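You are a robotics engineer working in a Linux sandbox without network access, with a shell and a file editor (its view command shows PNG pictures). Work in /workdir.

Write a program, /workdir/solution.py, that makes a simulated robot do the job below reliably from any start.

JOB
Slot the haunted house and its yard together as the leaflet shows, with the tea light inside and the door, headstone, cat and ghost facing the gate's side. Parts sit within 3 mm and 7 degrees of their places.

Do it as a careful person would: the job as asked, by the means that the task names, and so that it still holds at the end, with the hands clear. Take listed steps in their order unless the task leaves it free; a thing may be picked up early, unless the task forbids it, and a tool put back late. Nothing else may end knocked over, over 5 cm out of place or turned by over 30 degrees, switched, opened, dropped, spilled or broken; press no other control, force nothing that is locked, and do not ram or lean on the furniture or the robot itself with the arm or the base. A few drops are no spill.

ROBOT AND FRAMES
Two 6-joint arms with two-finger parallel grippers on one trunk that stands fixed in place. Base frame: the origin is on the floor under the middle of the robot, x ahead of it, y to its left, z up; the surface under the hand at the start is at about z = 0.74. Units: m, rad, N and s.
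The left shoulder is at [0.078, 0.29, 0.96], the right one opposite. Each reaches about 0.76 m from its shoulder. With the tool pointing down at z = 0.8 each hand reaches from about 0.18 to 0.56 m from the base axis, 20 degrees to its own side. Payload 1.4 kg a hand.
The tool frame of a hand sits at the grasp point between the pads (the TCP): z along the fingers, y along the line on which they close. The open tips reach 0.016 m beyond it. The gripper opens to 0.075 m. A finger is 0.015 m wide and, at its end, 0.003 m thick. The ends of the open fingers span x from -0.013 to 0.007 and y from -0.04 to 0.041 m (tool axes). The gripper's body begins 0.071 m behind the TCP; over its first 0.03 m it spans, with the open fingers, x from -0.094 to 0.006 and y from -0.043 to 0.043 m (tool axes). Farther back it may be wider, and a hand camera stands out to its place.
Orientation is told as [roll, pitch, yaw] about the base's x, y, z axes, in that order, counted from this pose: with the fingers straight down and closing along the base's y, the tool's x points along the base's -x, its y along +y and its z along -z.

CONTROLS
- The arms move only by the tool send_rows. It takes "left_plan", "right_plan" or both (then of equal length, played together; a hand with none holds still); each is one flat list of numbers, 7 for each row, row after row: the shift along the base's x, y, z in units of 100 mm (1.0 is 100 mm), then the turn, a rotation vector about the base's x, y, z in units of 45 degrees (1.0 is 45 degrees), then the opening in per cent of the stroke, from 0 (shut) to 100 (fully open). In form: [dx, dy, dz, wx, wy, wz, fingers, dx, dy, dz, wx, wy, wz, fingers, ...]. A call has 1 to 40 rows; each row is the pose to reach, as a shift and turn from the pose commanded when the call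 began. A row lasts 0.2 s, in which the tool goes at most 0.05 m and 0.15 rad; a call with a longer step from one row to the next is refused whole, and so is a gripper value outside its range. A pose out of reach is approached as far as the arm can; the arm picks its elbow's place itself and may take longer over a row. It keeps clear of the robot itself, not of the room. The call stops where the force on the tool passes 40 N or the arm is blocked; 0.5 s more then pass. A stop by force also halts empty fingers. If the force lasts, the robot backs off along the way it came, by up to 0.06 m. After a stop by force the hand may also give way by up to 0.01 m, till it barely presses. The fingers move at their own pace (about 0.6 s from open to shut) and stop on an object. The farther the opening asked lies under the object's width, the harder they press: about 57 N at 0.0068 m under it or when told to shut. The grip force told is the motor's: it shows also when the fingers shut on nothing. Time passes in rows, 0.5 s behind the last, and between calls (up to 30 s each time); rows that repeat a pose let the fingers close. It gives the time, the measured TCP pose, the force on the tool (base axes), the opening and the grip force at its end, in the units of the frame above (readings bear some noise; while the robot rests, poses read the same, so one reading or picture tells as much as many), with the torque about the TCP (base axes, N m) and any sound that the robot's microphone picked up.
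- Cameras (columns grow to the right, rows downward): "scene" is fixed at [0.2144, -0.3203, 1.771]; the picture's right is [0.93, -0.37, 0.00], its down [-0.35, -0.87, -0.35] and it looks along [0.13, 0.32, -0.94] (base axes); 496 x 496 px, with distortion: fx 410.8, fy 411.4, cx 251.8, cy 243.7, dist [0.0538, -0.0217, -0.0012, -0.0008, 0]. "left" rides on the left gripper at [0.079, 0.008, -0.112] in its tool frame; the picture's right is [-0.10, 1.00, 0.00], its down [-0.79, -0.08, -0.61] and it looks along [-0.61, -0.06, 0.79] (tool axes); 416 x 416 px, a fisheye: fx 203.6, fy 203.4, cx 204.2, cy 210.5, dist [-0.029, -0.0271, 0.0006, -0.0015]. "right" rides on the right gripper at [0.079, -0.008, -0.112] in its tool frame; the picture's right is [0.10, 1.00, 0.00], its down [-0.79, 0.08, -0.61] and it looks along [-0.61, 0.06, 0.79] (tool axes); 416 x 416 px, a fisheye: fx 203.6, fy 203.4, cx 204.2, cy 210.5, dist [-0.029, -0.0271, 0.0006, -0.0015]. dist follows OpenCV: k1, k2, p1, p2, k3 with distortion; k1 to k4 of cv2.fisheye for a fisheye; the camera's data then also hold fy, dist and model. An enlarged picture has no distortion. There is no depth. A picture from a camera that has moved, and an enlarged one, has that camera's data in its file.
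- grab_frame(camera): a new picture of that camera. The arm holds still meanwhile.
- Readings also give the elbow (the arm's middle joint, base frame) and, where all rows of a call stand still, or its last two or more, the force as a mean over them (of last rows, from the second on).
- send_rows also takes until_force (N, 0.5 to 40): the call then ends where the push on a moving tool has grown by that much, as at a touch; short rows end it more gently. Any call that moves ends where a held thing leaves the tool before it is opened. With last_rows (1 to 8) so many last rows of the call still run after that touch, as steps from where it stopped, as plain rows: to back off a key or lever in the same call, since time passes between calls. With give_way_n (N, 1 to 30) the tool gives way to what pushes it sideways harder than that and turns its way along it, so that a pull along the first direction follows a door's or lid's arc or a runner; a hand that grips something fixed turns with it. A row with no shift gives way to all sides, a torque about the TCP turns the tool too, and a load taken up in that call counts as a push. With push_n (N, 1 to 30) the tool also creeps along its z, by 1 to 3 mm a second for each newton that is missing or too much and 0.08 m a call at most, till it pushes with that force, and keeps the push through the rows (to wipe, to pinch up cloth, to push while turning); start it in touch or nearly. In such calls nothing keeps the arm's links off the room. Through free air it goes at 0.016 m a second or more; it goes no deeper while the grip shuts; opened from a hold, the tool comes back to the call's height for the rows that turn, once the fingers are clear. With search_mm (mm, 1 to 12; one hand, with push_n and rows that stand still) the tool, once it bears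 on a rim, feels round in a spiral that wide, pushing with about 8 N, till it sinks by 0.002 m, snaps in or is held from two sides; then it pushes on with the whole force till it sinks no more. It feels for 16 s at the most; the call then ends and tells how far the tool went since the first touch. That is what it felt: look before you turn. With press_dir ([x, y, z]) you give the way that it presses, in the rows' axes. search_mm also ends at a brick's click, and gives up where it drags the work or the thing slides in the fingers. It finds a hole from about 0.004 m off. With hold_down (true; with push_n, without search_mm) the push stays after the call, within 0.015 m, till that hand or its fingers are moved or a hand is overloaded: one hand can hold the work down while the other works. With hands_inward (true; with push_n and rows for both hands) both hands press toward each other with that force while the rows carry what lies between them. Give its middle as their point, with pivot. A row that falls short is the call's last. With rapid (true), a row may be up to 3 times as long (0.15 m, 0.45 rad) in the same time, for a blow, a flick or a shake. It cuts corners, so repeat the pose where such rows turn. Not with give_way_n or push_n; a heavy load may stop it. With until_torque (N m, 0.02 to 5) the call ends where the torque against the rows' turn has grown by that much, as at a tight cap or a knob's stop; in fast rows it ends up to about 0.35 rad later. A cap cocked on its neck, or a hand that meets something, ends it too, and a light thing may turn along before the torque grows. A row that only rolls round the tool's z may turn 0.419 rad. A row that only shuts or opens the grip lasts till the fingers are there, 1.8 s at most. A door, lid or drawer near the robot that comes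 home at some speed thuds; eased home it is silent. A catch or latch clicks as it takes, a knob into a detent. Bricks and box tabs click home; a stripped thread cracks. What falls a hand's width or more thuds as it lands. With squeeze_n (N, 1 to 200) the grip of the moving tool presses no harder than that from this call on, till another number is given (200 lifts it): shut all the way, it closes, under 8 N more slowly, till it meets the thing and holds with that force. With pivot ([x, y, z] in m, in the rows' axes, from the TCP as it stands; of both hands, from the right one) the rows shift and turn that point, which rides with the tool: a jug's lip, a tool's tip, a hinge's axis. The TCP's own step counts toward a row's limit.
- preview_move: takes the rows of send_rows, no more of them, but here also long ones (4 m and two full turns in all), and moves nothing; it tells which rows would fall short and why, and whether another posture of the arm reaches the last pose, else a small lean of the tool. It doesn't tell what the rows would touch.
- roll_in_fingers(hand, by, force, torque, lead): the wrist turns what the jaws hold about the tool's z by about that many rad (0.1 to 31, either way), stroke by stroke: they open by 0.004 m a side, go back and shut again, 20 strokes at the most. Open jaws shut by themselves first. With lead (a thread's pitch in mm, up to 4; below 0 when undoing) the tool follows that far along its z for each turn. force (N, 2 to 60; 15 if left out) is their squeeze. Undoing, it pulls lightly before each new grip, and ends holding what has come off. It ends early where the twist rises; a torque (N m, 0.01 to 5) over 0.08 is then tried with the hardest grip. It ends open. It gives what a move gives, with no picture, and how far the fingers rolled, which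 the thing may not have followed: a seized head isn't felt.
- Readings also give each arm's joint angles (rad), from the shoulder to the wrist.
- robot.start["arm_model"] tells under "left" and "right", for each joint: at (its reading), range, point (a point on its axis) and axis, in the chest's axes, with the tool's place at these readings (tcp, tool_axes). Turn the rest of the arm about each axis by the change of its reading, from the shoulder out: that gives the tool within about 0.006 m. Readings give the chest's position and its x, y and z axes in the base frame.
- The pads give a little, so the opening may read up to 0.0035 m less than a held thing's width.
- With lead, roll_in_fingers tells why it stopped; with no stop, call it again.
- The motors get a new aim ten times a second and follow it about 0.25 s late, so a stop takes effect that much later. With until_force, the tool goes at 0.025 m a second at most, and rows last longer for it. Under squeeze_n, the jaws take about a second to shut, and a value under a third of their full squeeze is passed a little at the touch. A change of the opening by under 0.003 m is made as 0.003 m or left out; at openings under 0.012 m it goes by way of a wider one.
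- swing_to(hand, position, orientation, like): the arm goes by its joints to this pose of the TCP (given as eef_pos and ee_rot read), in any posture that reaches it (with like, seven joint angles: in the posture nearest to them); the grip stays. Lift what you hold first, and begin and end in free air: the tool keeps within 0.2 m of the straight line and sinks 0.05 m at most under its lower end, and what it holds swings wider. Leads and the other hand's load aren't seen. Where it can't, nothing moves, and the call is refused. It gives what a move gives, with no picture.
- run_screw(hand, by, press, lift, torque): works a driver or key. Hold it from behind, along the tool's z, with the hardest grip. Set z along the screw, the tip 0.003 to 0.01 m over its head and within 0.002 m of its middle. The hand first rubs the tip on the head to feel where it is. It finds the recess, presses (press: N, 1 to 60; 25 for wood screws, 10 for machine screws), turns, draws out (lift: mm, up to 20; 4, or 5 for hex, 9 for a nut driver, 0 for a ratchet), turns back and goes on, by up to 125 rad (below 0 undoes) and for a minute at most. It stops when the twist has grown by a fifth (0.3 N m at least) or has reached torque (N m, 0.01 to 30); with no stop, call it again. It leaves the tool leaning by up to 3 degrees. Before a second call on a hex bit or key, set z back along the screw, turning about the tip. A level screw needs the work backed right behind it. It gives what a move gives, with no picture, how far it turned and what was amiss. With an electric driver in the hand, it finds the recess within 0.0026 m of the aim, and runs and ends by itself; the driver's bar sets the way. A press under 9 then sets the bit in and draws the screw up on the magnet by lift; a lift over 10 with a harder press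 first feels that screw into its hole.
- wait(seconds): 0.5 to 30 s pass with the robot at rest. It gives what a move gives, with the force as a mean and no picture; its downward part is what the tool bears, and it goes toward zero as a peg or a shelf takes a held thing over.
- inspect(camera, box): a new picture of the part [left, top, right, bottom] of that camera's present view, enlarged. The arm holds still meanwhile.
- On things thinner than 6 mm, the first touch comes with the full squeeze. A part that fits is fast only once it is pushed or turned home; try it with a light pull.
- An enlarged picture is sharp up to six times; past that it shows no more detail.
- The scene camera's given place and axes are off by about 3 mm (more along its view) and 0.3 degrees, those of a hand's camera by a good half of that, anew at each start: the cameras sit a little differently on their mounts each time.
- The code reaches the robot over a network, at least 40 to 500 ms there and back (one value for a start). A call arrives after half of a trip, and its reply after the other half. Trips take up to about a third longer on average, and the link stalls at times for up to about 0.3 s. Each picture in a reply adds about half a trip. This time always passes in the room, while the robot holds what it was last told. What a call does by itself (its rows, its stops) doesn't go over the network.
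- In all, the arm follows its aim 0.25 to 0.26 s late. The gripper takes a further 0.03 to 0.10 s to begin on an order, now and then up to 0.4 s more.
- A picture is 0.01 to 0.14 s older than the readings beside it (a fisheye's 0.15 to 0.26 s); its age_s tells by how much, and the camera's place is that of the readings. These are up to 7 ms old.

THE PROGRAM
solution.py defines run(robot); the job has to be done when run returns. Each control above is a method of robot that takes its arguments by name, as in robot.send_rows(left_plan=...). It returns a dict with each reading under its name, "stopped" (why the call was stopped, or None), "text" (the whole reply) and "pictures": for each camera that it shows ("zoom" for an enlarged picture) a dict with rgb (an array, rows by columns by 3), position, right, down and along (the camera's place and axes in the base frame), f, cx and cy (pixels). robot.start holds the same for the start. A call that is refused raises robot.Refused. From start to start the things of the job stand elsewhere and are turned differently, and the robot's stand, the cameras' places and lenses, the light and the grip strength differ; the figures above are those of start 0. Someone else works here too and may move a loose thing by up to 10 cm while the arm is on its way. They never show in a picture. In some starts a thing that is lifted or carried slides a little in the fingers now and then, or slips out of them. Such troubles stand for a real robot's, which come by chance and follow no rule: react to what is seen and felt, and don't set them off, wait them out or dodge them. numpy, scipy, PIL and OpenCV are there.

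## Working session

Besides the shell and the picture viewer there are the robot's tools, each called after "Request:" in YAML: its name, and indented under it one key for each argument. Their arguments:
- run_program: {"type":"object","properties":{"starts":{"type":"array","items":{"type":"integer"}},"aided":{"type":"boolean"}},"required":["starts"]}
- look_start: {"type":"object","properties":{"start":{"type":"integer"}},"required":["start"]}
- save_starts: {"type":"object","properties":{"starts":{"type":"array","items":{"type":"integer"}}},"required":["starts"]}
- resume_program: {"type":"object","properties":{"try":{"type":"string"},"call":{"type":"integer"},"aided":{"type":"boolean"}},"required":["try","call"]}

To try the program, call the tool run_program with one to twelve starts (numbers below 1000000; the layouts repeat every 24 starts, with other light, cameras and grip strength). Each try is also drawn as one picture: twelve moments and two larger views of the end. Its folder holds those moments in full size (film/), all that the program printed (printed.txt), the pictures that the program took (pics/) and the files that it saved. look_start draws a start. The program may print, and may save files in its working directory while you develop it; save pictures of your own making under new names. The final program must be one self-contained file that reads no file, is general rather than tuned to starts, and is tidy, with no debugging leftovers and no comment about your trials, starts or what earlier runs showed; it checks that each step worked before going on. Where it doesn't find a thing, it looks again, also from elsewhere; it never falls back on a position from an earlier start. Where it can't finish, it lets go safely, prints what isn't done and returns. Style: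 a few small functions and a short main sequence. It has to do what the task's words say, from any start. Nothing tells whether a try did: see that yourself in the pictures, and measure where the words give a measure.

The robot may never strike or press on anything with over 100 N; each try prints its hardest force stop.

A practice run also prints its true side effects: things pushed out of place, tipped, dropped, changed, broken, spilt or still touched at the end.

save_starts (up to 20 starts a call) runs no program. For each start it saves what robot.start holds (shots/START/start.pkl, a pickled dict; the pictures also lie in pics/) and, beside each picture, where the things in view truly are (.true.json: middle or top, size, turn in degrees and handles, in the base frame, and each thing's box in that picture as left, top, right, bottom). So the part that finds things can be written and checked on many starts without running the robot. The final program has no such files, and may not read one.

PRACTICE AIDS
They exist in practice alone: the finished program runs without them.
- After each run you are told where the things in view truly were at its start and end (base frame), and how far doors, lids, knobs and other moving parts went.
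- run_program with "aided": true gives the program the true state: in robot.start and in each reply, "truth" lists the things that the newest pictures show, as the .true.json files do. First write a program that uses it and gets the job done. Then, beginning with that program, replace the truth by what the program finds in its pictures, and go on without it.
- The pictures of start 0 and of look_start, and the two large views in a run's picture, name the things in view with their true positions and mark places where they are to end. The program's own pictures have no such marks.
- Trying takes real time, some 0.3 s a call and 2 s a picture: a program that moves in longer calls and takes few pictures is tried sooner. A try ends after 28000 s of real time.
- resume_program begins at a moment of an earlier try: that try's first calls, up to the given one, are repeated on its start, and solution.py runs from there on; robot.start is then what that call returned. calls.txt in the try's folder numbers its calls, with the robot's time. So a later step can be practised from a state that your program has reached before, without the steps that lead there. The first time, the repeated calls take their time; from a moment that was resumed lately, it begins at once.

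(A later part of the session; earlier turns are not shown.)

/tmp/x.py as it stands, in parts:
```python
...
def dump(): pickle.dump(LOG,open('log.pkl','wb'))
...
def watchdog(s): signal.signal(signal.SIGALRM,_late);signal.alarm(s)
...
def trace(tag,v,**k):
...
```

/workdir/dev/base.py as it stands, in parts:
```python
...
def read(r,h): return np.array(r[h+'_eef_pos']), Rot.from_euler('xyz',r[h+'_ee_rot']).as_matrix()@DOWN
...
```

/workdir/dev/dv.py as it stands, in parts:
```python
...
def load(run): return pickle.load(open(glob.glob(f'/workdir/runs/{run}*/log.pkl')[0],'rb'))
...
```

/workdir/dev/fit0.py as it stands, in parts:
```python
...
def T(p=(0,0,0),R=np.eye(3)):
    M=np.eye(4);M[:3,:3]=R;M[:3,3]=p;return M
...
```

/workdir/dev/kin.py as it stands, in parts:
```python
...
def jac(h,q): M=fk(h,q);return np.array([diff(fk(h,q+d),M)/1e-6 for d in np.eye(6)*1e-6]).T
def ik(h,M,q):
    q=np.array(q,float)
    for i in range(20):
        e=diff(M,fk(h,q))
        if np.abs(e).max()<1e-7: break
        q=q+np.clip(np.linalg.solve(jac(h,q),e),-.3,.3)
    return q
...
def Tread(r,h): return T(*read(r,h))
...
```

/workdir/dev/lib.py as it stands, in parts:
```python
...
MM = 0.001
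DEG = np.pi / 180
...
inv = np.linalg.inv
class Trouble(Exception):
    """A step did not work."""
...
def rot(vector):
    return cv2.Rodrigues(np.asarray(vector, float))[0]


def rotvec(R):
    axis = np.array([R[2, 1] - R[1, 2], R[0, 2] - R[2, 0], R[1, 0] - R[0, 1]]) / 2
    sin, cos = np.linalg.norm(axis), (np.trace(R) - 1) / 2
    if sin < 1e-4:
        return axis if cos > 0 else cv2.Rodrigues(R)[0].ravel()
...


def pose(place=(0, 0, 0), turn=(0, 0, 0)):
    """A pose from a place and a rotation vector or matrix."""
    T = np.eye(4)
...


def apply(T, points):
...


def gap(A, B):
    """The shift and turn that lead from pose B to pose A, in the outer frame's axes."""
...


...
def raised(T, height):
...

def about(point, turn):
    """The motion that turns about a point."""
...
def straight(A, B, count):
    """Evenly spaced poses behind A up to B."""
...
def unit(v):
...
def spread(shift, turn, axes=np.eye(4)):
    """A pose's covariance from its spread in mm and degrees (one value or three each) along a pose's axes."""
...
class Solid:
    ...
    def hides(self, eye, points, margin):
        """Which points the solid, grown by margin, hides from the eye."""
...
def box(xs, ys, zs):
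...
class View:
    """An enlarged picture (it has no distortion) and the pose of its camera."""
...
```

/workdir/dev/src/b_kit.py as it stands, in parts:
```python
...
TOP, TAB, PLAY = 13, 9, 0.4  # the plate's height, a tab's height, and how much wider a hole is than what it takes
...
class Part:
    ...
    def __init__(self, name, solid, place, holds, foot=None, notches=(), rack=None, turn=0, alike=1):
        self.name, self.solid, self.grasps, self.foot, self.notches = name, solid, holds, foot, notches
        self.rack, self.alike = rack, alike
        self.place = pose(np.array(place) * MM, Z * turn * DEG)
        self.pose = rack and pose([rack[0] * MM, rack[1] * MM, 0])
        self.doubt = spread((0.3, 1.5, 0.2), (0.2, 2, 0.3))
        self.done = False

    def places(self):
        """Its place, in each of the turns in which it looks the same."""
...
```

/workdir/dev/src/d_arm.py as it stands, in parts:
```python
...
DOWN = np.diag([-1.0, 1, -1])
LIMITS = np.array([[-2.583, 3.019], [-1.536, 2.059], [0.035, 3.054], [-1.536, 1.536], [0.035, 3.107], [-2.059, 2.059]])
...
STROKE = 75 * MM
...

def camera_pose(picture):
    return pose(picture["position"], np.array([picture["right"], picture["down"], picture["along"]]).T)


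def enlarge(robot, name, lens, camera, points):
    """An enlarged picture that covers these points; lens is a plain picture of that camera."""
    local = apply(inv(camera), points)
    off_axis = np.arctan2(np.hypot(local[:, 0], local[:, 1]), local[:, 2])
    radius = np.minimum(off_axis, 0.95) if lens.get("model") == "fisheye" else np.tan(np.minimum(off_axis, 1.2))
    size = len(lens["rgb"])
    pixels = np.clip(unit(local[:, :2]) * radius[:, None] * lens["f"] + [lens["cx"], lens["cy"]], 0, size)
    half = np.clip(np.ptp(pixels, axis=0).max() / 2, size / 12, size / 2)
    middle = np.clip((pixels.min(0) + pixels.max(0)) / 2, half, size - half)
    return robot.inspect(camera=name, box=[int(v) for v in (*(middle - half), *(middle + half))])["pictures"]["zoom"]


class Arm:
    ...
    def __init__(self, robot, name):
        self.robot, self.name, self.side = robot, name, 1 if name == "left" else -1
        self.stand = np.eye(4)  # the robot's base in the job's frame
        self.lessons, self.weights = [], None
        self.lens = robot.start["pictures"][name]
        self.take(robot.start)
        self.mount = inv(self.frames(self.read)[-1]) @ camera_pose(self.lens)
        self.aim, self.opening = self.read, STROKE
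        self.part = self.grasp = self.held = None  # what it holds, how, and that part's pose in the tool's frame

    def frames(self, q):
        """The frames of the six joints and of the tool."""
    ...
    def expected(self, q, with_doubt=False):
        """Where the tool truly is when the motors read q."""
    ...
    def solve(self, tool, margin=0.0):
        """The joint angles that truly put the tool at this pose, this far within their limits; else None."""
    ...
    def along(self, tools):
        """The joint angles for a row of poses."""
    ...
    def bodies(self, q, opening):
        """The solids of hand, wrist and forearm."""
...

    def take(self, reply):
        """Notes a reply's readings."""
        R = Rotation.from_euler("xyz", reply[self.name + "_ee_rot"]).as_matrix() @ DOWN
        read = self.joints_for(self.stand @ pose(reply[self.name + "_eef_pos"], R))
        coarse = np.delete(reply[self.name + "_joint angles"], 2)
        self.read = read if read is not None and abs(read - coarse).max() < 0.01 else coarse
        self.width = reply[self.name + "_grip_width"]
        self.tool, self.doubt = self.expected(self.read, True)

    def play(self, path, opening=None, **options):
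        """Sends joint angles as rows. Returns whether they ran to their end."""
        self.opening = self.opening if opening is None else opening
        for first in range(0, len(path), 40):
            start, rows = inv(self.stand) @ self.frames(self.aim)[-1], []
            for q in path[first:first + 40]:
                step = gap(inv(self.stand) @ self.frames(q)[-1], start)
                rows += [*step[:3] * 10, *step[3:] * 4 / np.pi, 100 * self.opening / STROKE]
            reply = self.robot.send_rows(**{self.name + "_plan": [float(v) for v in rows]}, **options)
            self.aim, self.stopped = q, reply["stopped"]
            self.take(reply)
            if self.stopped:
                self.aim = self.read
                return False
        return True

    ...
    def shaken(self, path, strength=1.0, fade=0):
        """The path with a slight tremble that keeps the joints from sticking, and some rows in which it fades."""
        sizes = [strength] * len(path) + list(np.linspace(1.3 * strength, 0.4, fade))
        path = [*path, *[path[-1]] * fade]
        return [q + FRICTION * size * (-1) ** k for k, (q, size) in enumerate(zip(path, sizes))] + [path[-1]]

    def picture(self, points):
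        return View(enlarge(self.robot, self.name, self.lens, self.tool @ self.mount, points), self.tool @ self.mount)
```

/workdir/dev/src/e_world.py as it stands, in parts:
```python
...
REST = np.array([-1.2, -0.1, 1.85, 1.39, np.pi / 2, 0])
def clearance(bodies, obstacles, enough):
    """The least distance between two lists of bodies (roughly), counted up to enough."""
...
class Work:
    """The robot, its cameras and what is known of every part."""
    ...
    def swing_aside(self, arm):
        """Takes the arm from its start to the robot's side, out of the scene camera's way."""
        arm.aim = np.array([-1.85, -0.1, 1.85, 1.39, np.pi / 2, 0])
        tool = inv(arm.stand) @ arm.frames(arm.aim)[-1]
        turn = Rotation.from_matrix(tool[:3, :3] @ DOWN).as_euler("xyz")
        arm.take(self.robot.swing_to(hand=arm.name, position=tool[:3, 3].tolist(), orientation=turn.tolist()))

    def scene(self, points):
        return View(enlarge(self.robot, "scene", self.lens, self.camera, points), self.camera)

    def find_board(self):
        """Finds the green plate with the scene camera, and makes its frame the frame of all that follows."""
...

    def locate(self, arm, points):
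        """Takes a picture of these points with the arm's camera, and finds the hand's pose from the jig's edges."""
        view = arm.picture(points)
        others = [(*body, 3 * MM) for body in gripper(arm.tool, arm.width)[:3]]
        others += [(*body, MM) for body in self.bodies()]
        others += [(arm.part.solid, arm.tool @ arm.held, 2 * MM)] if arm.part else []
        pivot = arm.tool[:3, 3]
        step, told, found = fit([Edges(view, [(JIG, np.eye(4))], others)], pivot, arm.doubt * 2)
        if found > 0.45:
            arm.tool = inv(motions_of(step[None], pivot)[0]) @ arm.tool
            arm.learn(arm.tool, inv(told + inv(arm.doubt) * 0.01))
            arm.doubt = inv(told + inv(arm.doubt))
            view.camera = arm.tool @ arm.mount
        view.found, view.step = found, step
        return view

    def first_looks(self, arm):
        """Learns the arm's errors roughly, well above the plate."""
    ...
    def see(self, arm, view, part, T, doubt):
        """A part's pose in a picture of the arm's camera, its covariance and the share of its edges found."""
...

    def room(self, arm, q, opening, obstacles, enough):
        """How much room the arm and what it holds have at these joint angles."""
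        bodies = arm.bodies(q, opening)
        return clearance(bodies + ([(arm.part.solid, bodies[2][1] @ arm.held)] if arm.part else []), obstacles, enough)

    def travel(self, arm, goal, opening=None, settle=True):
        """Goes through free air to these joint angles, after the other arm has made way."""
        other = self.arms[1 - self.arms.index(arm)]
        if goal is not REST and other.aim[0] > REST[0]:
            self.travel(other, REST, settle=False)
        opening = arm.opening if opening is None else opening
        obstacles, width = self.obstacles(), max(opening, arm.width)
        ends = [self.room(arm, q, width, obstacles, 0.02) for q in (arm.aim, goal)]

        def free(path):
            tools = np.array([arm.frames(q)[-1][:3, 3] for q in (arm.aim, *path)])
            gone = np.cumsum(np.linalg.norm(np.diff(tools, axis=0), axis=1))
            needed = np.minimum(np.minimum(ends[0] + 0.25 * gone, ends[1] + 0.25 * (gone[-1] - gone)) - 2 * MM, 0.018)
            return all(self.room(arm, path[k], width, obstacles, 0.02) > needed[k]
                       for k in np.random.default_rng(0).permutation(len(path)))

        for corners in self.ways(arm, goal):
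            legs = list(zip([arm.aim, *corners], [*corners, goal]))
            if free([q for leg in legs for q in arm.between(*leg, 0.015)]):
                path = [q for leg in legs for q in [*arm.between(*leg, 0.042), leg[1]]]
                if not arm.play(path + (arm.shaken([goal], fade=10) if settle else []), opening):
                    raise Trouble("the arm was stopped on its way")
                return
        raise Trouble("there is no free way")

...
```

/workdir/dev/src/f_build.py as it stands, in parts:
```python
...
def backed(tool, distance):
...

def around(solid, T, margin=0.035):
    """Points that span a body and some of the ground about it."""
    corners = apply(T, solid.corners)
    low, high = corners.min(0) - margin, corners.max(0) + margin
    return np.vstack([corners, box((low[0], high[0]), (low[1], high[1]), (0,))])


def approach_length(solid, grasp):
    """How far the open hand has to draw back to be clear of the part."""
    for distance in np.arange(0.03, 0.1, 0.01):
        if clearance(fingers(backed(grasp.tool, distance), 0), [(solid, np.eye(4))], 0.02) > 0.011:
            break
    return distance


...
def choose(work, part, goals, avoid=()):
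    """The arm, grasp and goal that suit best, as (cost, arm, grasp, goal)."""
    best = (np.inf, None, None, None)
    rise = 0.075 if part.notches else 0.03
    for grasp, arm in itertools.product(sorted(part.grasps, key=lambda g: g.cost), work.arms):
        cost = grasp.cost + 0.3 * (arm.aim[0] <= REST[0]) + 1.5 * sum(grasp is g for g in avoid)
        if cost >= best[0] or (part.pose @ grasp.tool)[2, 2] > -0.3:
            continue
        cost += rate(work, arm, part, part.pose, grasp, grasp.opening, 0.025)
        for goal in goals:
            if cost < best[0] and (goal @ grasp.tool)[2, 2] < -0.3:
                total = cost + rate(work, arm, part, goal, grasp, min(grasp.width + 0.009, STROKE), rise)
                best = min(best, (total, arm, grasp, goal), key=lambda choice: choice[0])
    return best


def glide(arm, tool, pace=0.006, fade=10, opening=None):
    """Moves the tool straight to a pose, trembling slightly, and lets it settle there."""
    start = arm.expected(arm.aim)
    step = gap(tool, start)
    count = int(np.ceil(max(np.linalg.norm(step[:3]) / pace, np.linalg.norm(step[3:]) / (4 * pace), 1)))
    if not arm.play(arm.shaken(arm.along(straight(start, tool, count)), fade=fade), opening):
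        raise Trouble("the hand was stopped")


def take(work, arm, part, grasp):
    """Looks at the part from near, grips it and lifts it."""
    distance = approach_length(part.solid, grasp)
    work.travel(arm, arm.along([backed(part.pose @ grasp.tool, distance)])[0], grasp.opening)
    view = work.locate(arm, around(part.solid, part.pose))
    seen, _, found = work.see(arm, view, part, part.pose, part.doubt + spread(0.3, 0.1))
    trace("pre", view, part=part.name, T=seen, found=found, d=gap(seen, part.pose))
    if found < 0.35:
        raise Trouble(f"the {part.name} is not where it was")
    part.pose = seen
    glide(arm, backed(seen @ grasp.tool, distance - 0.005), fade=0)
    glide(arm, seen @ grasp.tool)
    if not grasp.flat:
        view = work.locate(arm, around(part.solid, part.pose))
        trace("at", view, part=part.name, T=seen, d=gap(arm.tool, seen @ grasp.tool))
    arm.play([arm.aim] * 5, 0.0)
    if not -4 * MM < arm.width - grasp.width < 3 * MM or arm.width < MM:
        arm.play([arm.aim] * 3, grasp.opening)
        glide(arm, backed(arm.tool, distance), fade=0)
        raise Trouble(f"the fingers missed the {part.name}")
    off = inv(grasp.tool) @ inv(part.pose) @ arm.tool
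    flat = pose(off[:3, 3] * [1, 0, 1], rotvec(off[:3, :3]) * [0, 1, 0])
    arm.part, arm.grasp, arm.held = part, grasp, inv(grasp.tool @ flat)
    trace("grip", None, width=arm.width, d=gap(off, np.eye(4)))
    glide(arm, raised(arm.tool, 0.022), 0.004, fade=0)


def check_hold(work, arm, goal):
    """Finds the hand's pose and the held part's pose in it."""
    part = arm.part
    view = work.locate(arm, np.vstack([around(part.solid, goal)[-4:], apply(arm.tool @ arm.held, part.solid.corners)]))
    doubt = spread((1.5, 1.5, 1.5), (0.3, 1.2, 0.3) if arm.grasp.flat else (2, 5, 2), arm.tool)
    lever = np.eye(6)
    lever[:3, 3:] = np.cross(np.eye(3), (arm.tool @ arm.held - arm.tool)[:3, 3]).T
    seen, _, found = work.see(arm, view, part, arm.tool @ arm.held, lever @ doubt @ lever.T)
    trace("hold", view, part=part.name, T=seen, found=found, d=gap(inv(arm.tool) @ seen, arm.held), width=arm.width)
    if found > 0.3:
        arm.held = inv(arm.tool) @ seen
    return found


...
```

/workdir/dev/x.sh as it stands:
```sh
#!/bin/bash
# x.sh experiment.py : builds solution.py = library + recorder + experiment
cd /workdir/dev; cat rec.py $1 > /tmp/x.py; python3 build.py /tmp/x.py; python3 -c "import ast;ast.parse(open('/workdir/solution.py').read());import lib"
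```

View /workdir/dev/a.png

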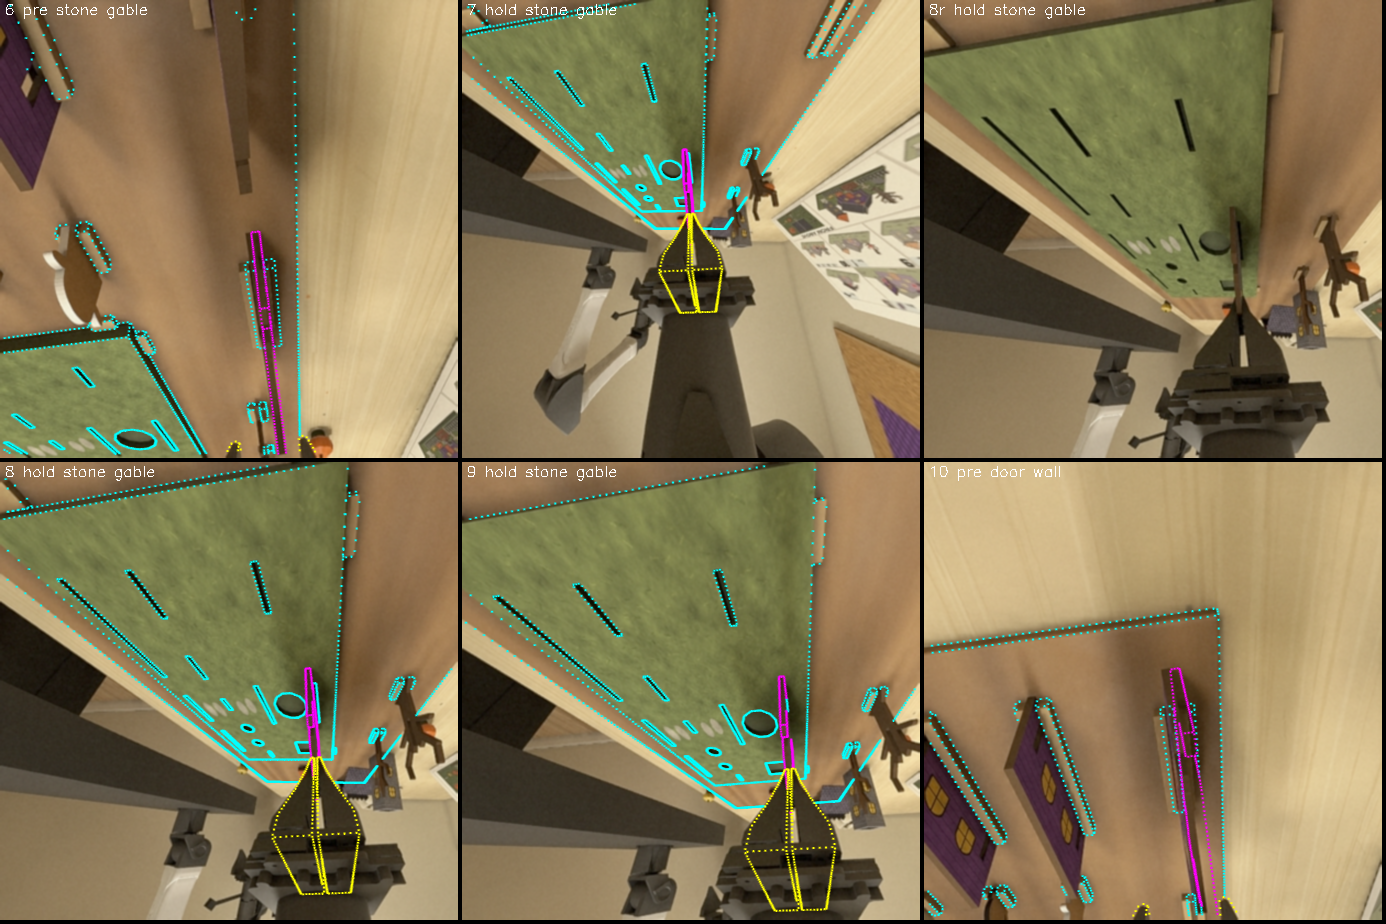

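```bash
cd /workdir/dev/src; python3 - <<'E'
s=open('d_arm.py').read()
s=s.replace('''    half = np.clip(np.ptp(pixels, axis=0).max() / 2, size / 12, size / 2)
    middle = np.clip((pixels.min(0) + pixels.max(0)) / 2, half, size - half)
''','''    half = np.clip(np.ptp(pixels, axis=0).max() / 2 + 8, least, size / 2)
    middle = (pixels.min(0) + pixels.max(0)) / 2
    if name != "scene":  # the gripper fills the picture's lower half
        middle[1] = np.clip(lens["cy"] + 25 - half, pixels[:, 1].max() + 8 - half, middle[1])
    middle = np.clip(middle, half, size - half)
''').replace("def enlarge(robot, name, lens, camera, points):","def enlarge(robot, name, lens, camera, points, least):")
s=s.replace('''    def picture(self, points):
        return View(enlarge(self.robot, self.name, self.lens, self.tool @ self.mount, points), self.tool @ self.mount)
''','''    def picture(self, points, least):
        camera = self.tool @ self.mount
        return View(enlarge(self.robot, self.name, self.lens, camera, points, least), camera)
''')
s=s.replace("        self.aim, self.opening = self.read, STROKE\n","        self.aim = self.sent = self.read\n        self.sag, self.opening = np.zeros(6), STROKE\n")
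s=s.replace('''            start, rows = inv(self.stand) @ self.frames(self.aim)[-1], []
            for q in path[first:first + 40]:
                step = gap(inv(self.stand) @ self.frames(q)[-1], start)
''','''            start, rows = inv(self.stand) @ self.frames(self.sent)[-1], []
            for q in path[first:first + 40]:
                step = gap(inv(self.stand) @ self.frames(within_limits(q + self.sag))[-1], start)
''').replace('''            self.aim, self.stopped = q, reply["stopped"]
            self.take(reply)
            if self.stopped:
                self.aim = self.read
                return False
''','''            self.aim, self.sent = q, within_limits(q + self.sag)
            self.take(reply)
            if reply["stopped"]:
                print(f"The {self.name} arm was stopped: {reply['stopped']}")
                self.aim = self.sent = self.read
                return False
''')
s=s.replace('''def camera_pose(''','''def within_limits(q):
    return np.clip(q, LIMITS[:, 0] + [0, 0, 0.25, 0, 0, 0], LIMITS[:, 1])


def camera_pose(''')
s=s.replace("np.linspace(1.3 * strength, 0.4, fade)","np.linspace(1.6 * strength, 0.4, fade)")
s=s.replace('''    def picture(self''','''    def note_sag(self):
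        """Once the arm has settled in free air, what it falls short of its aim is added to later commands."""
        self.sag = np.clip(self.sag + 0.6 * (self.aim - self.read), -0.02, 0.02)

    def picture(self''')
open('d_arm.py','w').write(s)
s=open('e_world.py').read()
s=s.replace("arm.aim = np.array([-1.85,","arm.aim = arm.sent = np.array([-1.85,")
s=s.replace("self.camera, points), self.camera)","self.camera, points, 45), self.camera)")
s=s.replace("def locate(self, arm, points):","def locate(self, arm, points, least=80):").replace("arm.picture(points)","arm.picture(points, least)")
s=s.replace('''                    raise Trouble("the arm was stopped on its way")
                return
''','''                    raise Trouble("the arm was stopped on its way")
                return arm.note_sag() if settle else None
''')
s=s.replace('''    def room(self''','''    def viewpoints(self, part, T, arms=None, wish=None):
        """Poses from which a hand's camera sees the part well, the best first, as (arm, joint angles, direction)."""
        target, points, options = apply(T, part.solid.middle), apply(T, part.solid.points[::9]), []
        obstacles, screens = [*self.obstacles(part), (part.solid, T)], self.bodies(part)
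        line = rot(Y * -0.3) @ Z
        for arm, heading, lean, distance in itertools.product(
                arms or self.arms, np.arange(-120, 121, 30) * DEG, (0, 0.4, 0.8, 1.15), (0.21, 0.27, 0.35)):
            R = rot(Z * heading) @ rot(Y * -lean) @ DOWN
            q = arm.solve(pose(target - R @ (arm.mount[:3, 3] + line * distance), R), 0.06)
            if q is not None:
                way, eye = R @ line, target - R @ line * distance
                cost = 6 * distance + 0.5 * (arm.aim[0] <= REST[0]) + 0.2 * abs(q - arm.aim).max()
                cost += 2 * np.linalg.norm(way - wish) if wish is not None else 2 * abs(way[2] + 0.7)
                cost += 4 * np.any([solid.hides(apply(inv(U), eye), apply(inv(U), points), 0) for solid, U in screens], 0).mean()
                options.append((cost, arm, q, way))
        for _, arm, q, way in sorted(options, key=lambda option: option[0]):
            if clearance(arm.bodies(q, arm.opening), obstacles, 0.03) > 0.022:
                yield arm, q, way

    def room(self''')
open('e_world.py','w').write(s)

s=open('f_build.py').read()
a=s.index('def around(');b=s.index('def approach_length')
s=s[:a]+s[b:]
s=s.replace('''        raise Trouble("the hand was stopped")
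''','''        raise Trouble("the hand was stopped")
    if fade and free:
        arm.note_sag()
''').replace("fade=10, opening=None):","fade=10, opening=None, free=True):")
a=s.index('def take(')
s=s[:a]+'''def take(work, arm, part, grasp):
    """Looks at the part from near, grips it and lifts it."""
    distance = approach_length(part.solid, grasp)
    work.travel(arm, arm.along([backed(part.pose @ grasp.tool, distance)])[0], grasp.opening)
    view = work.locate(arm, apply(part.pose, part.solid.corners))
    seen, _, found = work.see(arm, view, part, part.pose, part.doubt + spread(0.3, 0.1))
    trace("pre", view, part=part.name, T=seen, found=found, d=gap(seen, part.pose))
    if found < 0.35:
        raise Trouble(f"the {part.name} is not where it was")
    if not (part.rack and grasp.flat):
        part.pose = seen
    tool = part.pose @ grasp.tool
    if not grasp.flat:
        glide(arm, backed(tool, 0.018))
        view = work.locate(arm, apply(part.pose, part.solid.corners))
        part.pose, _, found = work.see(arm, view, part, part.pose, part.doubt + spread(0.3, 0.1))
        trace("near", view, part=part.name, T=part.pose, found=found, d=gap(arm.tool, backed(tool, 0.018)))
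        tool = part.pose @ grasp.tool
    glide(arm, tool, 0.007, free=False)
    before = gap(arm.tool, tool)
    arm.play([arm.aim] * 5, 0.0)
    trace("grip", None, width=arm.width, d=before)
    if not -4 * MM < arm.width - grasp.width < 3 * MM or arm.width < MM:
        arm.play([arm.aim] * 3, grasp.opening)
        glide(arm, backed(arm.tool, distance), fade=0)
        raise Trouble(f"the fingers missed the {part.name}")
    off = inv(grasp.tool) @ inv(part.pose) @ arm.tool
    flat = pose(off[:3, 3] * [1, 0, 1], rotvec(off[:3, :3]) * [0, 1, 0])
    arm.part, arm.grasp, arm.held = part, grasp, inv(grasp.tool @ flat)
    glide(arm, raised(arm.tool, 0.022), 0.005, fade=0)


def check_hold(work, arm):
    """Finds the hand's pose and the held part's pose in it."""
    part = arm.part
    view = work.locate(arm, apply(arm.tool @ arm.held, part.solid.corners))
    doubt = spread((1.5, 1.5, 1.5), (0.3, 1.2, 0.3) if arm.grasp.flat else (2, 5, 2), arm.tool)
    lever = np.eye(6)
    lever[:3, 3:] = np.cross(np.eye(3), (arm.tool @ arm.held - arm.tool)[:3, 3]).T
    seen, _, found = work.see(arm, view, part, arm.tool @ arm.held, lever @ doubt @ lever.T)
    trace("hold", view, part=part.name, T=seen, found=found, d=gap(inv(arm.tool) @ seen, arm.held), width=arm.width)
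    if found > 0.3:
        arm.held = inv(arm.tool) @ seen
    return found


class Seating:
    """The poses by which a held part finds its place: it is tilted so that one corner leads."""

    def __init__(self, arm, goal):
        part, self.arm, self.goal = arm.part, arm, goal
        eye = apply(inv(arm.held), arm.mount[:3, 3])
        signs = np.r_[np.where(eye[:2] < 0, -1, 1), 0]
        if part.notches:
            way, corner = -Y * signs[1], Y * signs[1] * max(part.notches)
            tilt = np.cross(way, Z) * (5 if len(part.notches) == 1 else 2.5)
        elif len(part.foot) == 1:
            way = unit(eye * [1, 1, 0])
            corner, tilt = way * part.foot[0] / 2, np.cross(Z, way) * 6
        else:
            way, corner = unit(signs), signs * np.r_[part.foot, 0] / 2
            tilt = np.cross(Z, signs * [5, np.clip(200 / part.foot[1], 4, 7), 0])
        self.corner, self.way, self.tilt = apply(goal, corner * MM), goal[:3, :3] @ way, goal[:3, :3] @ tilt * DEG
        self.last = None

    def tool(self, height, push=0, lean=0, twist=0, aside=0):
        """The tool's pose with the corner so high and so far pushed on and aside (mm), and the part leant and twisted."""
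        shift = (Z * height + self.way * push + np.cross(Z, self.way) * aside) * MM
        return pose(shift) @ about(self.corner, self.tilt * lean + Z * twist * DEG) @ self.goal @ inv(self.arm.held)

    def off(self):
        """How far the leading corner is from its place, in mm."""
        return (apply(self.arm.tool @ self.arm.held @ inv(self.goal), self.corner) - self.corner) / MM

    def run(self, *stages):
        """Goes through stages, each a number of rows and a pose; returns the corner's height."""
        tools = [self.arm.expected(self.arm.aim)]
        for count, *stage in stages:
            tools += straight(tools[-1], self.tool(*stage), count)
        if not self.arm.play(self.arm.shaken(self.arm.along(tools[1:]))):
            raise Trouble("the hand was stopped")
        trace("stage", None, d=np.r_[self.off() * MM, gap(self.arm.tool @ self.arm.held, self.goal)[3:]], last=stages[-1][1:])
        return self.off()[2]


def seat(work, arm, part, goal):
    """Sets the leading corner in, slides it home, rights the part there and presses it down with a wiggle."""
    way, depth = Seating(arm, goal), part.depth
    lean = 0 if part.notches else 1
    work.travel(arm, arm.along([way.tool(part.rise + 9, -2, lean)])[0])
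    check_hold(work, arm)
    for attempt in range(3):
        glide(arm, way.tool(part.rise + 3.5, -1.8, lean), 0.004)
        check_hold(work, arm)
        trace("hover", None, d=gap(arm.tool, way.tool(part.rise + 3.5, -1.8, lean)), sag=arm.sag * 1000)
        if part.notches:
            way.run((2, part.rise + 3.5, -1.8), (10, depth + 5, -1.8), (3, depth + 3, -1.8, 1))
        way.run((1, depth + 3, -1.8, 1), (6, depth - 8, -1.8, 1), (5, depth - 11, 8, 1))
        height = way.run((6, depth - 14, 8, 0.2), (2, depth - 15, 6, 0, 1.2), (3, depth - 16, 3, 0, -1.2), (2, depth - 17))
        size = 1.0
        for _ in range(8):
            if height < 1.5 or size > 2.2:
                break
            low, before = max(height - 10 - 5 * size, -9 * size), height
            height = way.run((3, low, 6 * size, 0.1 * size, size), (3, low, 0, 0, -size, 5 * size),
                             (3, low, -6 * size, -0.1 * size, size), (3, low, 0, 0, -size, -5 * size), (2, low))
            size += 0.5 * (height > before - 2)
        check_hold(work, arm)
        trace("end", None, d=gap(arm.tool @ arm.held, goal))
        if gap(arm.tool @ arm.held, goal)[2] < 2.5 * MM:
            way.run((4, -2))
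            return True
        way.run((4, height), (2 + int(part.rise - height) // 4, part.rise + 6))
    return False


def release(work, arm):
    part, grasp = arm.part, arm.grasp
    part.pose = arm.tool @ arm.held
    arm.play([arm.aim] * 3, min(grasp.width + 0.011, STROKE))
    arm.part = None
    glide(arm, backed(arm.tool, approach_length(part.solid, grasp)), 0.009, fade=0)
'''
s=s.replace("rise = 0.075 if part.notches else 0.03","rise = (part.rise + 14) * MM")
open('f_build.py','w').write(s)
s=open('b_kit.py').read()
s=s.replace("        self.done = False\n","        self.done = False\n        self.rise, self.depth = {0: (TAB, TAB), 1: (72, 36), 2: (62, 29)}[len(notches)]\n")
open('b_kit.py','w').write(s)
E
cd ..; cat > e8.py <<'E'
watchdog(570)
NAMES=['stone gable','door wall','right window wall','left window wall','trunk','tree top','cat','left fence']
def run(robot):
    global W
    W=w=Work(robot)
    for a in w.arms: w.swing_aside(a)
    print(w.find_board(),inv(w.arms[0].stand)[:3,3])
    for a in w.arms[::-1]: w.first_looks(a)
    P={p.name:p for p in w.parts};S=w.arms[0].stand
    for n,x,y,yaw in [('roof',.501,-.323,77+90),('tower',.532,-.208,-108),('spire',.37,-.27,0),('tea light',.37,-.35,0)]:
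        P[n].pose=pose([x-.34,y+.065,0],Z*yaw*DEG)
    trace('scene',w.scene(np.array(box((-.2,.3),(-.45,.35),(0,)))))
    try:
        for n,wishes in [('roof',[(1,-.2,-.25),(.3,-1,-.6)]),('spire',[(1,0,-.3),(0,-1,-.6)]),('tower',[(.5,0,-1),(1,-.5,-.4)]),('tea light',[(1,0,-.3)])]:
            for wish in wishes:
                a,q,way=next(w.viewpoints(P[n],P[n].pose,[w.arms[1]],unit(np.array(wish))))
                w.travel(a,q);v=w.locate(a,apply(P[n].pose,P[n].solid.corners),110);trace('wide',v,part=n,T=P[n].pose,way=way)
                trace('zoom',a.picture(apply(P[n].pose,P[n].solid.corners),36),part=n,T=P[n].pose)
    except Exception: traceback.print_exc()
    try:
        for p in w.parts:
            if p.name in NAMES:
                c,a,g,goal=choose(w,p,p.places())
                print('=====',p.name,a.name,g.flat,g.tool[:3,2])
                take(w,a,p,g)
                if not seat(w,a,p,goal): break
                release(w,a);p.pose=goal
    except Exception: traceback.print_exc()
    dump()
E
./x.sh e8.py
```

```text
(no output)
```

Request:
run_program:
  starts: [0]

```text
start 0: the program ran to its end; ended at 285 s after 93 calls; force stops 0; side effects: hh front is still touched; picture: runs/015_start0/film.png
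truly, at the start (base frame, m): door wall middle [0.518, 0.203, 0.802], turned -90.0 degrees; stone gable wall middle [0.518, 0.065, 0.802], turned -90.0 degrees; window wall middle [0.45, 0.203, 0.777], turned -90.0 degrees; window wall middle [0.392, 0.203, 0.777], turned -90.0 degrees; gabled roof middle [0.501, -0.323, 0.784], turned 77.0 degrees; square tower middle [0.532, -0.208, 0.804], turned -108.0 degrees; tower spire middle [0.37, -0.27, 0.779], turned -90.0 degrees; battery tea light middle [0.37, -0.35, 0.767], turned -90.0 degrees; tree trunk middle [0.502, -0.045, 0.798], turned -90.0 degrees; tree top middle [0.5, -0.13, 0.8], turned -90.0 degrees; picket fence middle [0.33, 0.203, 0.768], turned -90.0 degrees; picket fence middle [0.282, 0.203, 0.768], turned -90.0 degrees; yard gate middle [0.235, 0.203, 0.775], turned -90.0 degrees; round headstone middle [0.25, 0.113, 0.77], turned -90.0 degrees; grave cross middle [0.31, 0.113, 0.773], turned -90.0 degrees; little ghost middle [0.43, 0.113, 0.773], turned -90.0 degrees
truly, at the end (base frame, m): door wall middle [0.347, -0.055, 0.818], turned -90.0 degrees; stone gable wall middle [0.409, -0.056, 0.807], turned -90.0 degrees; window wall middle [0.45, 0.203, 0.777], turned -90.0 degrees; window wall middle [0.392, 0.203, 0.777], turned -90.0 degrees; gabled roof middle [0.501, -0.323, 0.784], turned 77.0 degrees; square tower middle [0.532, -0.208, 0.804], turned -108.0 degrees; tower spire middle [0.37, -0.27, 0.779], turned -90.0 degrees; battery tea light middle [0.37, -0.35, 0.767], turned -90.0 degrees; tree trunk middle [0.507, -0.045, 0.798], turned -90.0 degrees; tree top middle [0.5, -0.13, 0.8], turned -90.0 degrees; picket fence middle [0.33, 0.203, 0.768], turned -90.0 degrees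; picket fence middle [0.282, 0.203, 0.768], turned -90.0 degrees; yard gate middle [0.235, 0.203, 0.775], turned -90.0 degrees; round headstone middle [0.25, 0.113, 0.77], turned -90.0 degrees; grave cross middle [0.31, 0.113, 0.773], turned -90.0 degrees; little ghost middle [0.43, 0.113, 0.773], turned -90.0 degrees
0.03 #21 cam 0.98 1.8mm part=door wall found=0.933 width=0.0032
  72 hover   -0.04  -0.10   0.14   0.08  -0.10   0.01 sag=[ 0.4 -3.  -1.1 -0.7 -2.6  0.5]
  74 stage    1.67  -1.35   5.70  -5.10   5.19  -0.02 last=(-2, 8, 1)
  77 stage    0.12  -3.58   9.88  -1.47   0.01   0.33 last=(-8,)
  80 stage    3.91  -5.63  10.31  -1.18  -1.16  -0.25 last=(np.float64(-5.1238183389911125),)
  83 stage    6.98  -9.22  10.35  -1.96  -1.69  -0.26 last=(np.float64(-7.1888299844273185),)
  86 stage    8.26 -11.19  10.38  -2.29  -1.71  -0.55 last=(np.float64(-9.64609439066497),)
  87 hold     0.04  -0.14   0.25   0.08   0.06  -0.04 #22 cam 0.98 1.4mm part=door wall found=0.919 width=0.0032
  87 end      6.95 -12.28  11.40  -2.24  -1.63  -0.79
  88 stage    0.21  -0.68  13.26  -0.01  -0.08   0.13 last=(15,)
  90 hold    -0.01   0.07   0.11  -0.05   0.04   0.05 #23 cam 0.99 1.0mm part=door wall found=0.944 width=0.0032
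  90 hover   -2.45  -0.94  -1.20   0.26   0.24  -0.15 sag=[-1.3 -4.7 -0.4 -2.4 -2.7 -0.9]
  92 stage    1.72  -2.58   5.02  -5.52   5.29  -0.08 last=(-2, 8, 1)
  95 stage   -0.18  -5.32   9.32  -1.70   0.40   0.17 last=(-8,)
  97 stage    4.79  -7.60  10.25  -1.52  -1.20  -0.20 last=(np.float64(-5.677193537337551),)
 100 stage    6.92  -8.51  10.02  -1.84  -1.76  -0.31 last=(np.float64(-7.253720191485838),)
 102 stage   10.28 -11.53  10.52  -2.16  -2.05  -0.32 last=(np.float64(-9.977487528292025),)
 103 hold     0.09  -0.04   0.14   0.02   0.10  -0.00 #24 cam 0.98 0.2mm part=door wall found=0.944 width=0.0032
 103 end     10.20 -11.44  11.19  -2.04  -2.07  -0.36
 104 stage    0.33   0.43  12.83   0.03   0.02   0.01 last=(15,)
 107 hold     0.03   0.07   0.10  -0.05   0.03   0.02 #25 cam 0.99 0.7mm part=door wall found=0.941 width=0.0032
 107 hover   -0.11  -0.82   1.29  -0.12  -0.16  -0.19 sag=[-2.7 -3.6  1.5 -3.5 -1.8  0.8]
 109 stage    1.67  -1.33   4.93  -5.41   5.51   0.11 last=(-2, 8, 1)
 111 stage    0.50  -3.46   8.83  -1.50   0.09   0.37 last=(-8,)
 114 stage    2.33  -6.11   9.74  -1.52  -0.81   0.30 last=(np.float64(-6.169950778857393),)
 117 stage    7.55  -7.46   9.61  -1.86  -1.82  -0.27 last=(np.float64(-7.759799767845815),)
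 120 stage    9.17 -10.73   9.79  -2.26  -2.05  -0.25 last=(np.float64(-10.389588651295602),)
 120 hold     0.04  -0.07   0.16   0.02   0.05  -0.00 #26 cam 0.98 0.4mm part=door wall found=0.927 width=0.0032
 120 end      8.71 -10.47  10.83  -2.17  -2.03  -0.31
 122 stage   -1.46   0.57  12.20   0.11   0.10  -0.27 last=(15,)
```

```bash
cd /workdir; head -c 9000 runs/015*/printed.txt
```

```text
0.8538172841072083 [ 0.34  -0.071  0.753]
  19 scene  #0 cam 0.00 0.0mm
  24 wide   #1 cam 0.88 5.0mm part=roof way=[ 0.9  0.  -0.5]
  24 zoom   #2 cam 0.00 0.0mm part=roof
  26 wide   #3 cam 0.96 2.3mm part=roof way=[ 0.3 -0.6 -0.8]
  26 zoom   #4 cam 0.00 0.0mm part=roof
  29 wide   #5 cam 0.90 1.3mm part=spire way=[ 0.6  0.  -0.8]
  29 zoom   #6 cam 0.00 0.0mm part=spire
  31 wide   #7 cam 0.93 2.7mm part=spire way=[ 0.  -0.6 -0.8]
  31 zoom   #8 cam 0.00 0.0mm part=spire
  34 wide   #9 cam 0.86 0.8mm part=tower way=[ 0.6  0.  -0.8]
  34 zoom   #10 cam 0.00 0.0mm part=tower
  36 wide   #11 cam 0.85 1.2mm part=tower way=[ 0.8 -0.4 -0.5]
  36 zoom   #12 cam 0.00 0.0mm part=tower
  38 wide   #13 cam 0.88 0.8mm part=tea light way=[ 0.6  0.  -0.8]
  39 zoom   #14 cam 0.00 0.0mm part=tea light
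===== stone gable left True [ 0.    -0.5   -0.866]
  44 pre     -0.54   0.49  -0.02  -0.03   1.45  -0.01 #15 cam 0.90 5.1mm part=stone gable found=0.479
  46 grip     0.50   0.30  -0.86  -0.11  -0.00  -0.01 width=0.0032
  51 hold    -0.19   0.23   0.68   0.04  -0.40   0.14 #16 cam 0.96 0.7mm part=stone gable found=0.908 width=0.003
  53 hold     0.04   0.04   0.10  -0.03   0.01   0.05 #17 cam 0.96 1.1mm part=stone gable found=0.927 width=0.003
  53 hover   -1.09   0.04  -1.41   0.11   0.12   0.01 sag=[-0.4 -3.8 -1.1 -1.1 -2.4 -0.9]
  55 stage    1.23   1.27   2.14  -4.63   5.52  -0.32 last=(-2, 8, 1)
  57 stage   -0.13  -0.82   0.81  -0.49   0.16   0.08 last=(-8,)
  58 hold    -0.28  -0.21   1.06   0.07  -0.60  -0.02 #18 cam 0.97 1.2mm part=stone gable found=0.896 width=0.003
  58 end      0.15  -0.45   0.51  -1.02   0.25   0.14
  59 stage   -0.03  -0.95  -0.03  -0.82   0.26   0.02 last=(-2,)
===== door wall left True [ 0.    -0.342 -0.94 ]
  62 pre     -0.38   0.89  -0.01  -0.01   1.90   0.75 #19 cam 0.76 1.7mm part=door wall found=0.659
  64 grip    -1.02   0.55  -1.24   0.02   0.06   0.25 width=0.0032
  70 hold    -0.97   0.25   0.36   0.05  -0.33   0.17 #20 cam 0.98 1.0mm part=door wall found=0.933 width=0.0032
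  72 hold     0.01   0.01   0.17  -0.02   0.03   0.03 #21 cam 0.98 1.8mm part=door wall found=0.933 width=0.0032
  72 hover   -0.04  -0.10   0.14   0.08  -0.10   0.01 sag=[ 0.4 -3.  -1.1 -0.7 -2.6  0.5]
  74 stage    1.67  -1.35   5.70  -5.10   5.19  -0.02 last=(-2, 8, 1)
  77 stage    0.12  -3.58   9.88  -1.47   0.01   0.33 last=(-8,)
  80 stage    3.91  -5.63  10.31  -1.18  -1.16  -0.25 last=(np.float64(-5.1238183389911125),)
  83 stage    6.98  -9.22  10.35  -1.96  -1.69  -0.26 last=(np.float64(-7.1888299844273185),)
  86 stage    8.26 -11.19  10.38  -2.29  -1.71  -0.55 last=(np.float64(-9.64609439066497),)
  87 hold     0.04  -0.14   0.25   0.08   0.06  -0.04 #22 cam 0.98 1.4mm part=door wall found=0.919 width=0.0032
  87 end      6.95 -12.28  11.40  -2.24  -1.63  -0.79
  88 stage    0.21  -0.68  13.26  -0.01  -0.08   0.13 last=(15,)
  90 hold    -0.01   0.07   0.11  -0.05   0.04   0.05 #23 cam 0.99 1.0mm part=door wall found=0.944 width=0.0032
  90 hover   -2.45  -0.94  -1.20   0.26   0.24  -0.15 sag=[-1.3 -4.7 -0.4 -2.4 -2.7 -0.9]
  92 stage    1.72  -2.58   5.02  -5.52   5.29  -0.08 last=(-2, 8, 1)
  95 stage   -0.18  -5.32   9.32  -1.70   0.40   0.17 last=(-8,)
  97 stage    4.79  -7.60  10.25  -1.52  -1.20  -0.20 last=(np.float64(-5.677193537337551),)
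 100 stage    6.92  -8.51  10.02  -1.84  -1.76  -0.31 last=(np.float64(-7.253720191485838),)
 102 stage   10.28 -11.53  10.52  -2.16  -2.05  -0.32 last=(np.float64(-9.977487528292025),)
 103 hold     0.09  -0.04   0.14   0.02   0.10  -0.00 #24 cam 0.98 0.2mm part=door wall found=0.944 width=0.0032
 103 end     10.20 -11.44  11.19  -2.04  -2.07  -0.36
 104 stage    0.33   0.43  12.83   0.03   0.02   0.01 last=(15,)
 107 hold     0.03   0.07   0.10  -0.05   0.03   0.02 #25 cam 0.99 0.7mm part=door wall found=0.941 width=0.0032
 107 hover   -0.11  -0.82   1.29  -0.12  -0.16  -0.19 sag=[-2.7 -3.6  1.5 -3.5 -1.8  0.8]
 109 stage    1.67  -1.33   4.93  -5.41   5.51   0.11 last=(-2, 8, 1)
 111 stage    0.50  -3.46   8.83  -1.50   0.09   0.37 last=(-8,)
 114 stage    2.33  -6.11   9.74  -1.52  -0.81   0.30 last=(np.float64(-6.169950778857393),)
 117 stage    7.55  -7.46   9.61  -1.86  -1.82  -0.27 last=(np.float64(-7.759799767845815),)
 120 stage    9.17 -10.73   9.79  -2.26  -2.05  -0.25 last=(np.float64(-10.389588651295602),)
 120 hold     0.04  -0.07   0.16   0.02   0.05  -0.00 #26 cam 0.98 0.4mm part=door wall found=0.927 width=0.0032
 120 end      8.71 -10.47  10.83  -2.17  -2.03  -0.31
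 122 stage   -1.46   0.57  12.20   0.11   0.10  -0.27 last=(15,)
```

```bash
cd /workdir/dev; cat > t.py <<'E'
from kin import *
for run in ['008','009','010']:
    try: L=load(run)
    except Exception as e: print(run,e);continue
    D=[];Tq=[]
    for t,r in L:
        if 'qc' in r:
            q=ik('left',Tread(r,'left'),r['qc']);D.append(r['qc']-q);Tq.append(jac('left',q).T@np.r_[r['left_force'],r['left_moment']])
    if not D: continue
    D=np.array(D);Tq=np.array(Tq)
    for j in range(6):
        k=np.polyfit(D[:,j],Tq[:,j],1);print(run,j,k.round(2),np.corrcoef(D[:,j],Tq[:,j])[0,1].round(2),(D[:,j].std()*1000).round(1))
E
timeout 100 python3 t.py; python3 v.py 015 2 4 6 8 10 12 14 0r
```

```text
008 0 [-19.34   0.01] -0.15 2.3
008 1 [-30.6    0.05] -0.46 9.3
008 2 [4.51 0.12] 0.02 5.4
008 3 [-33.32   0.05] -0.23 5.4
008 4 [-1.39 -0.01] -0.05 3.7
008 5 [-3.36  0.02] -0.14 3.9
```

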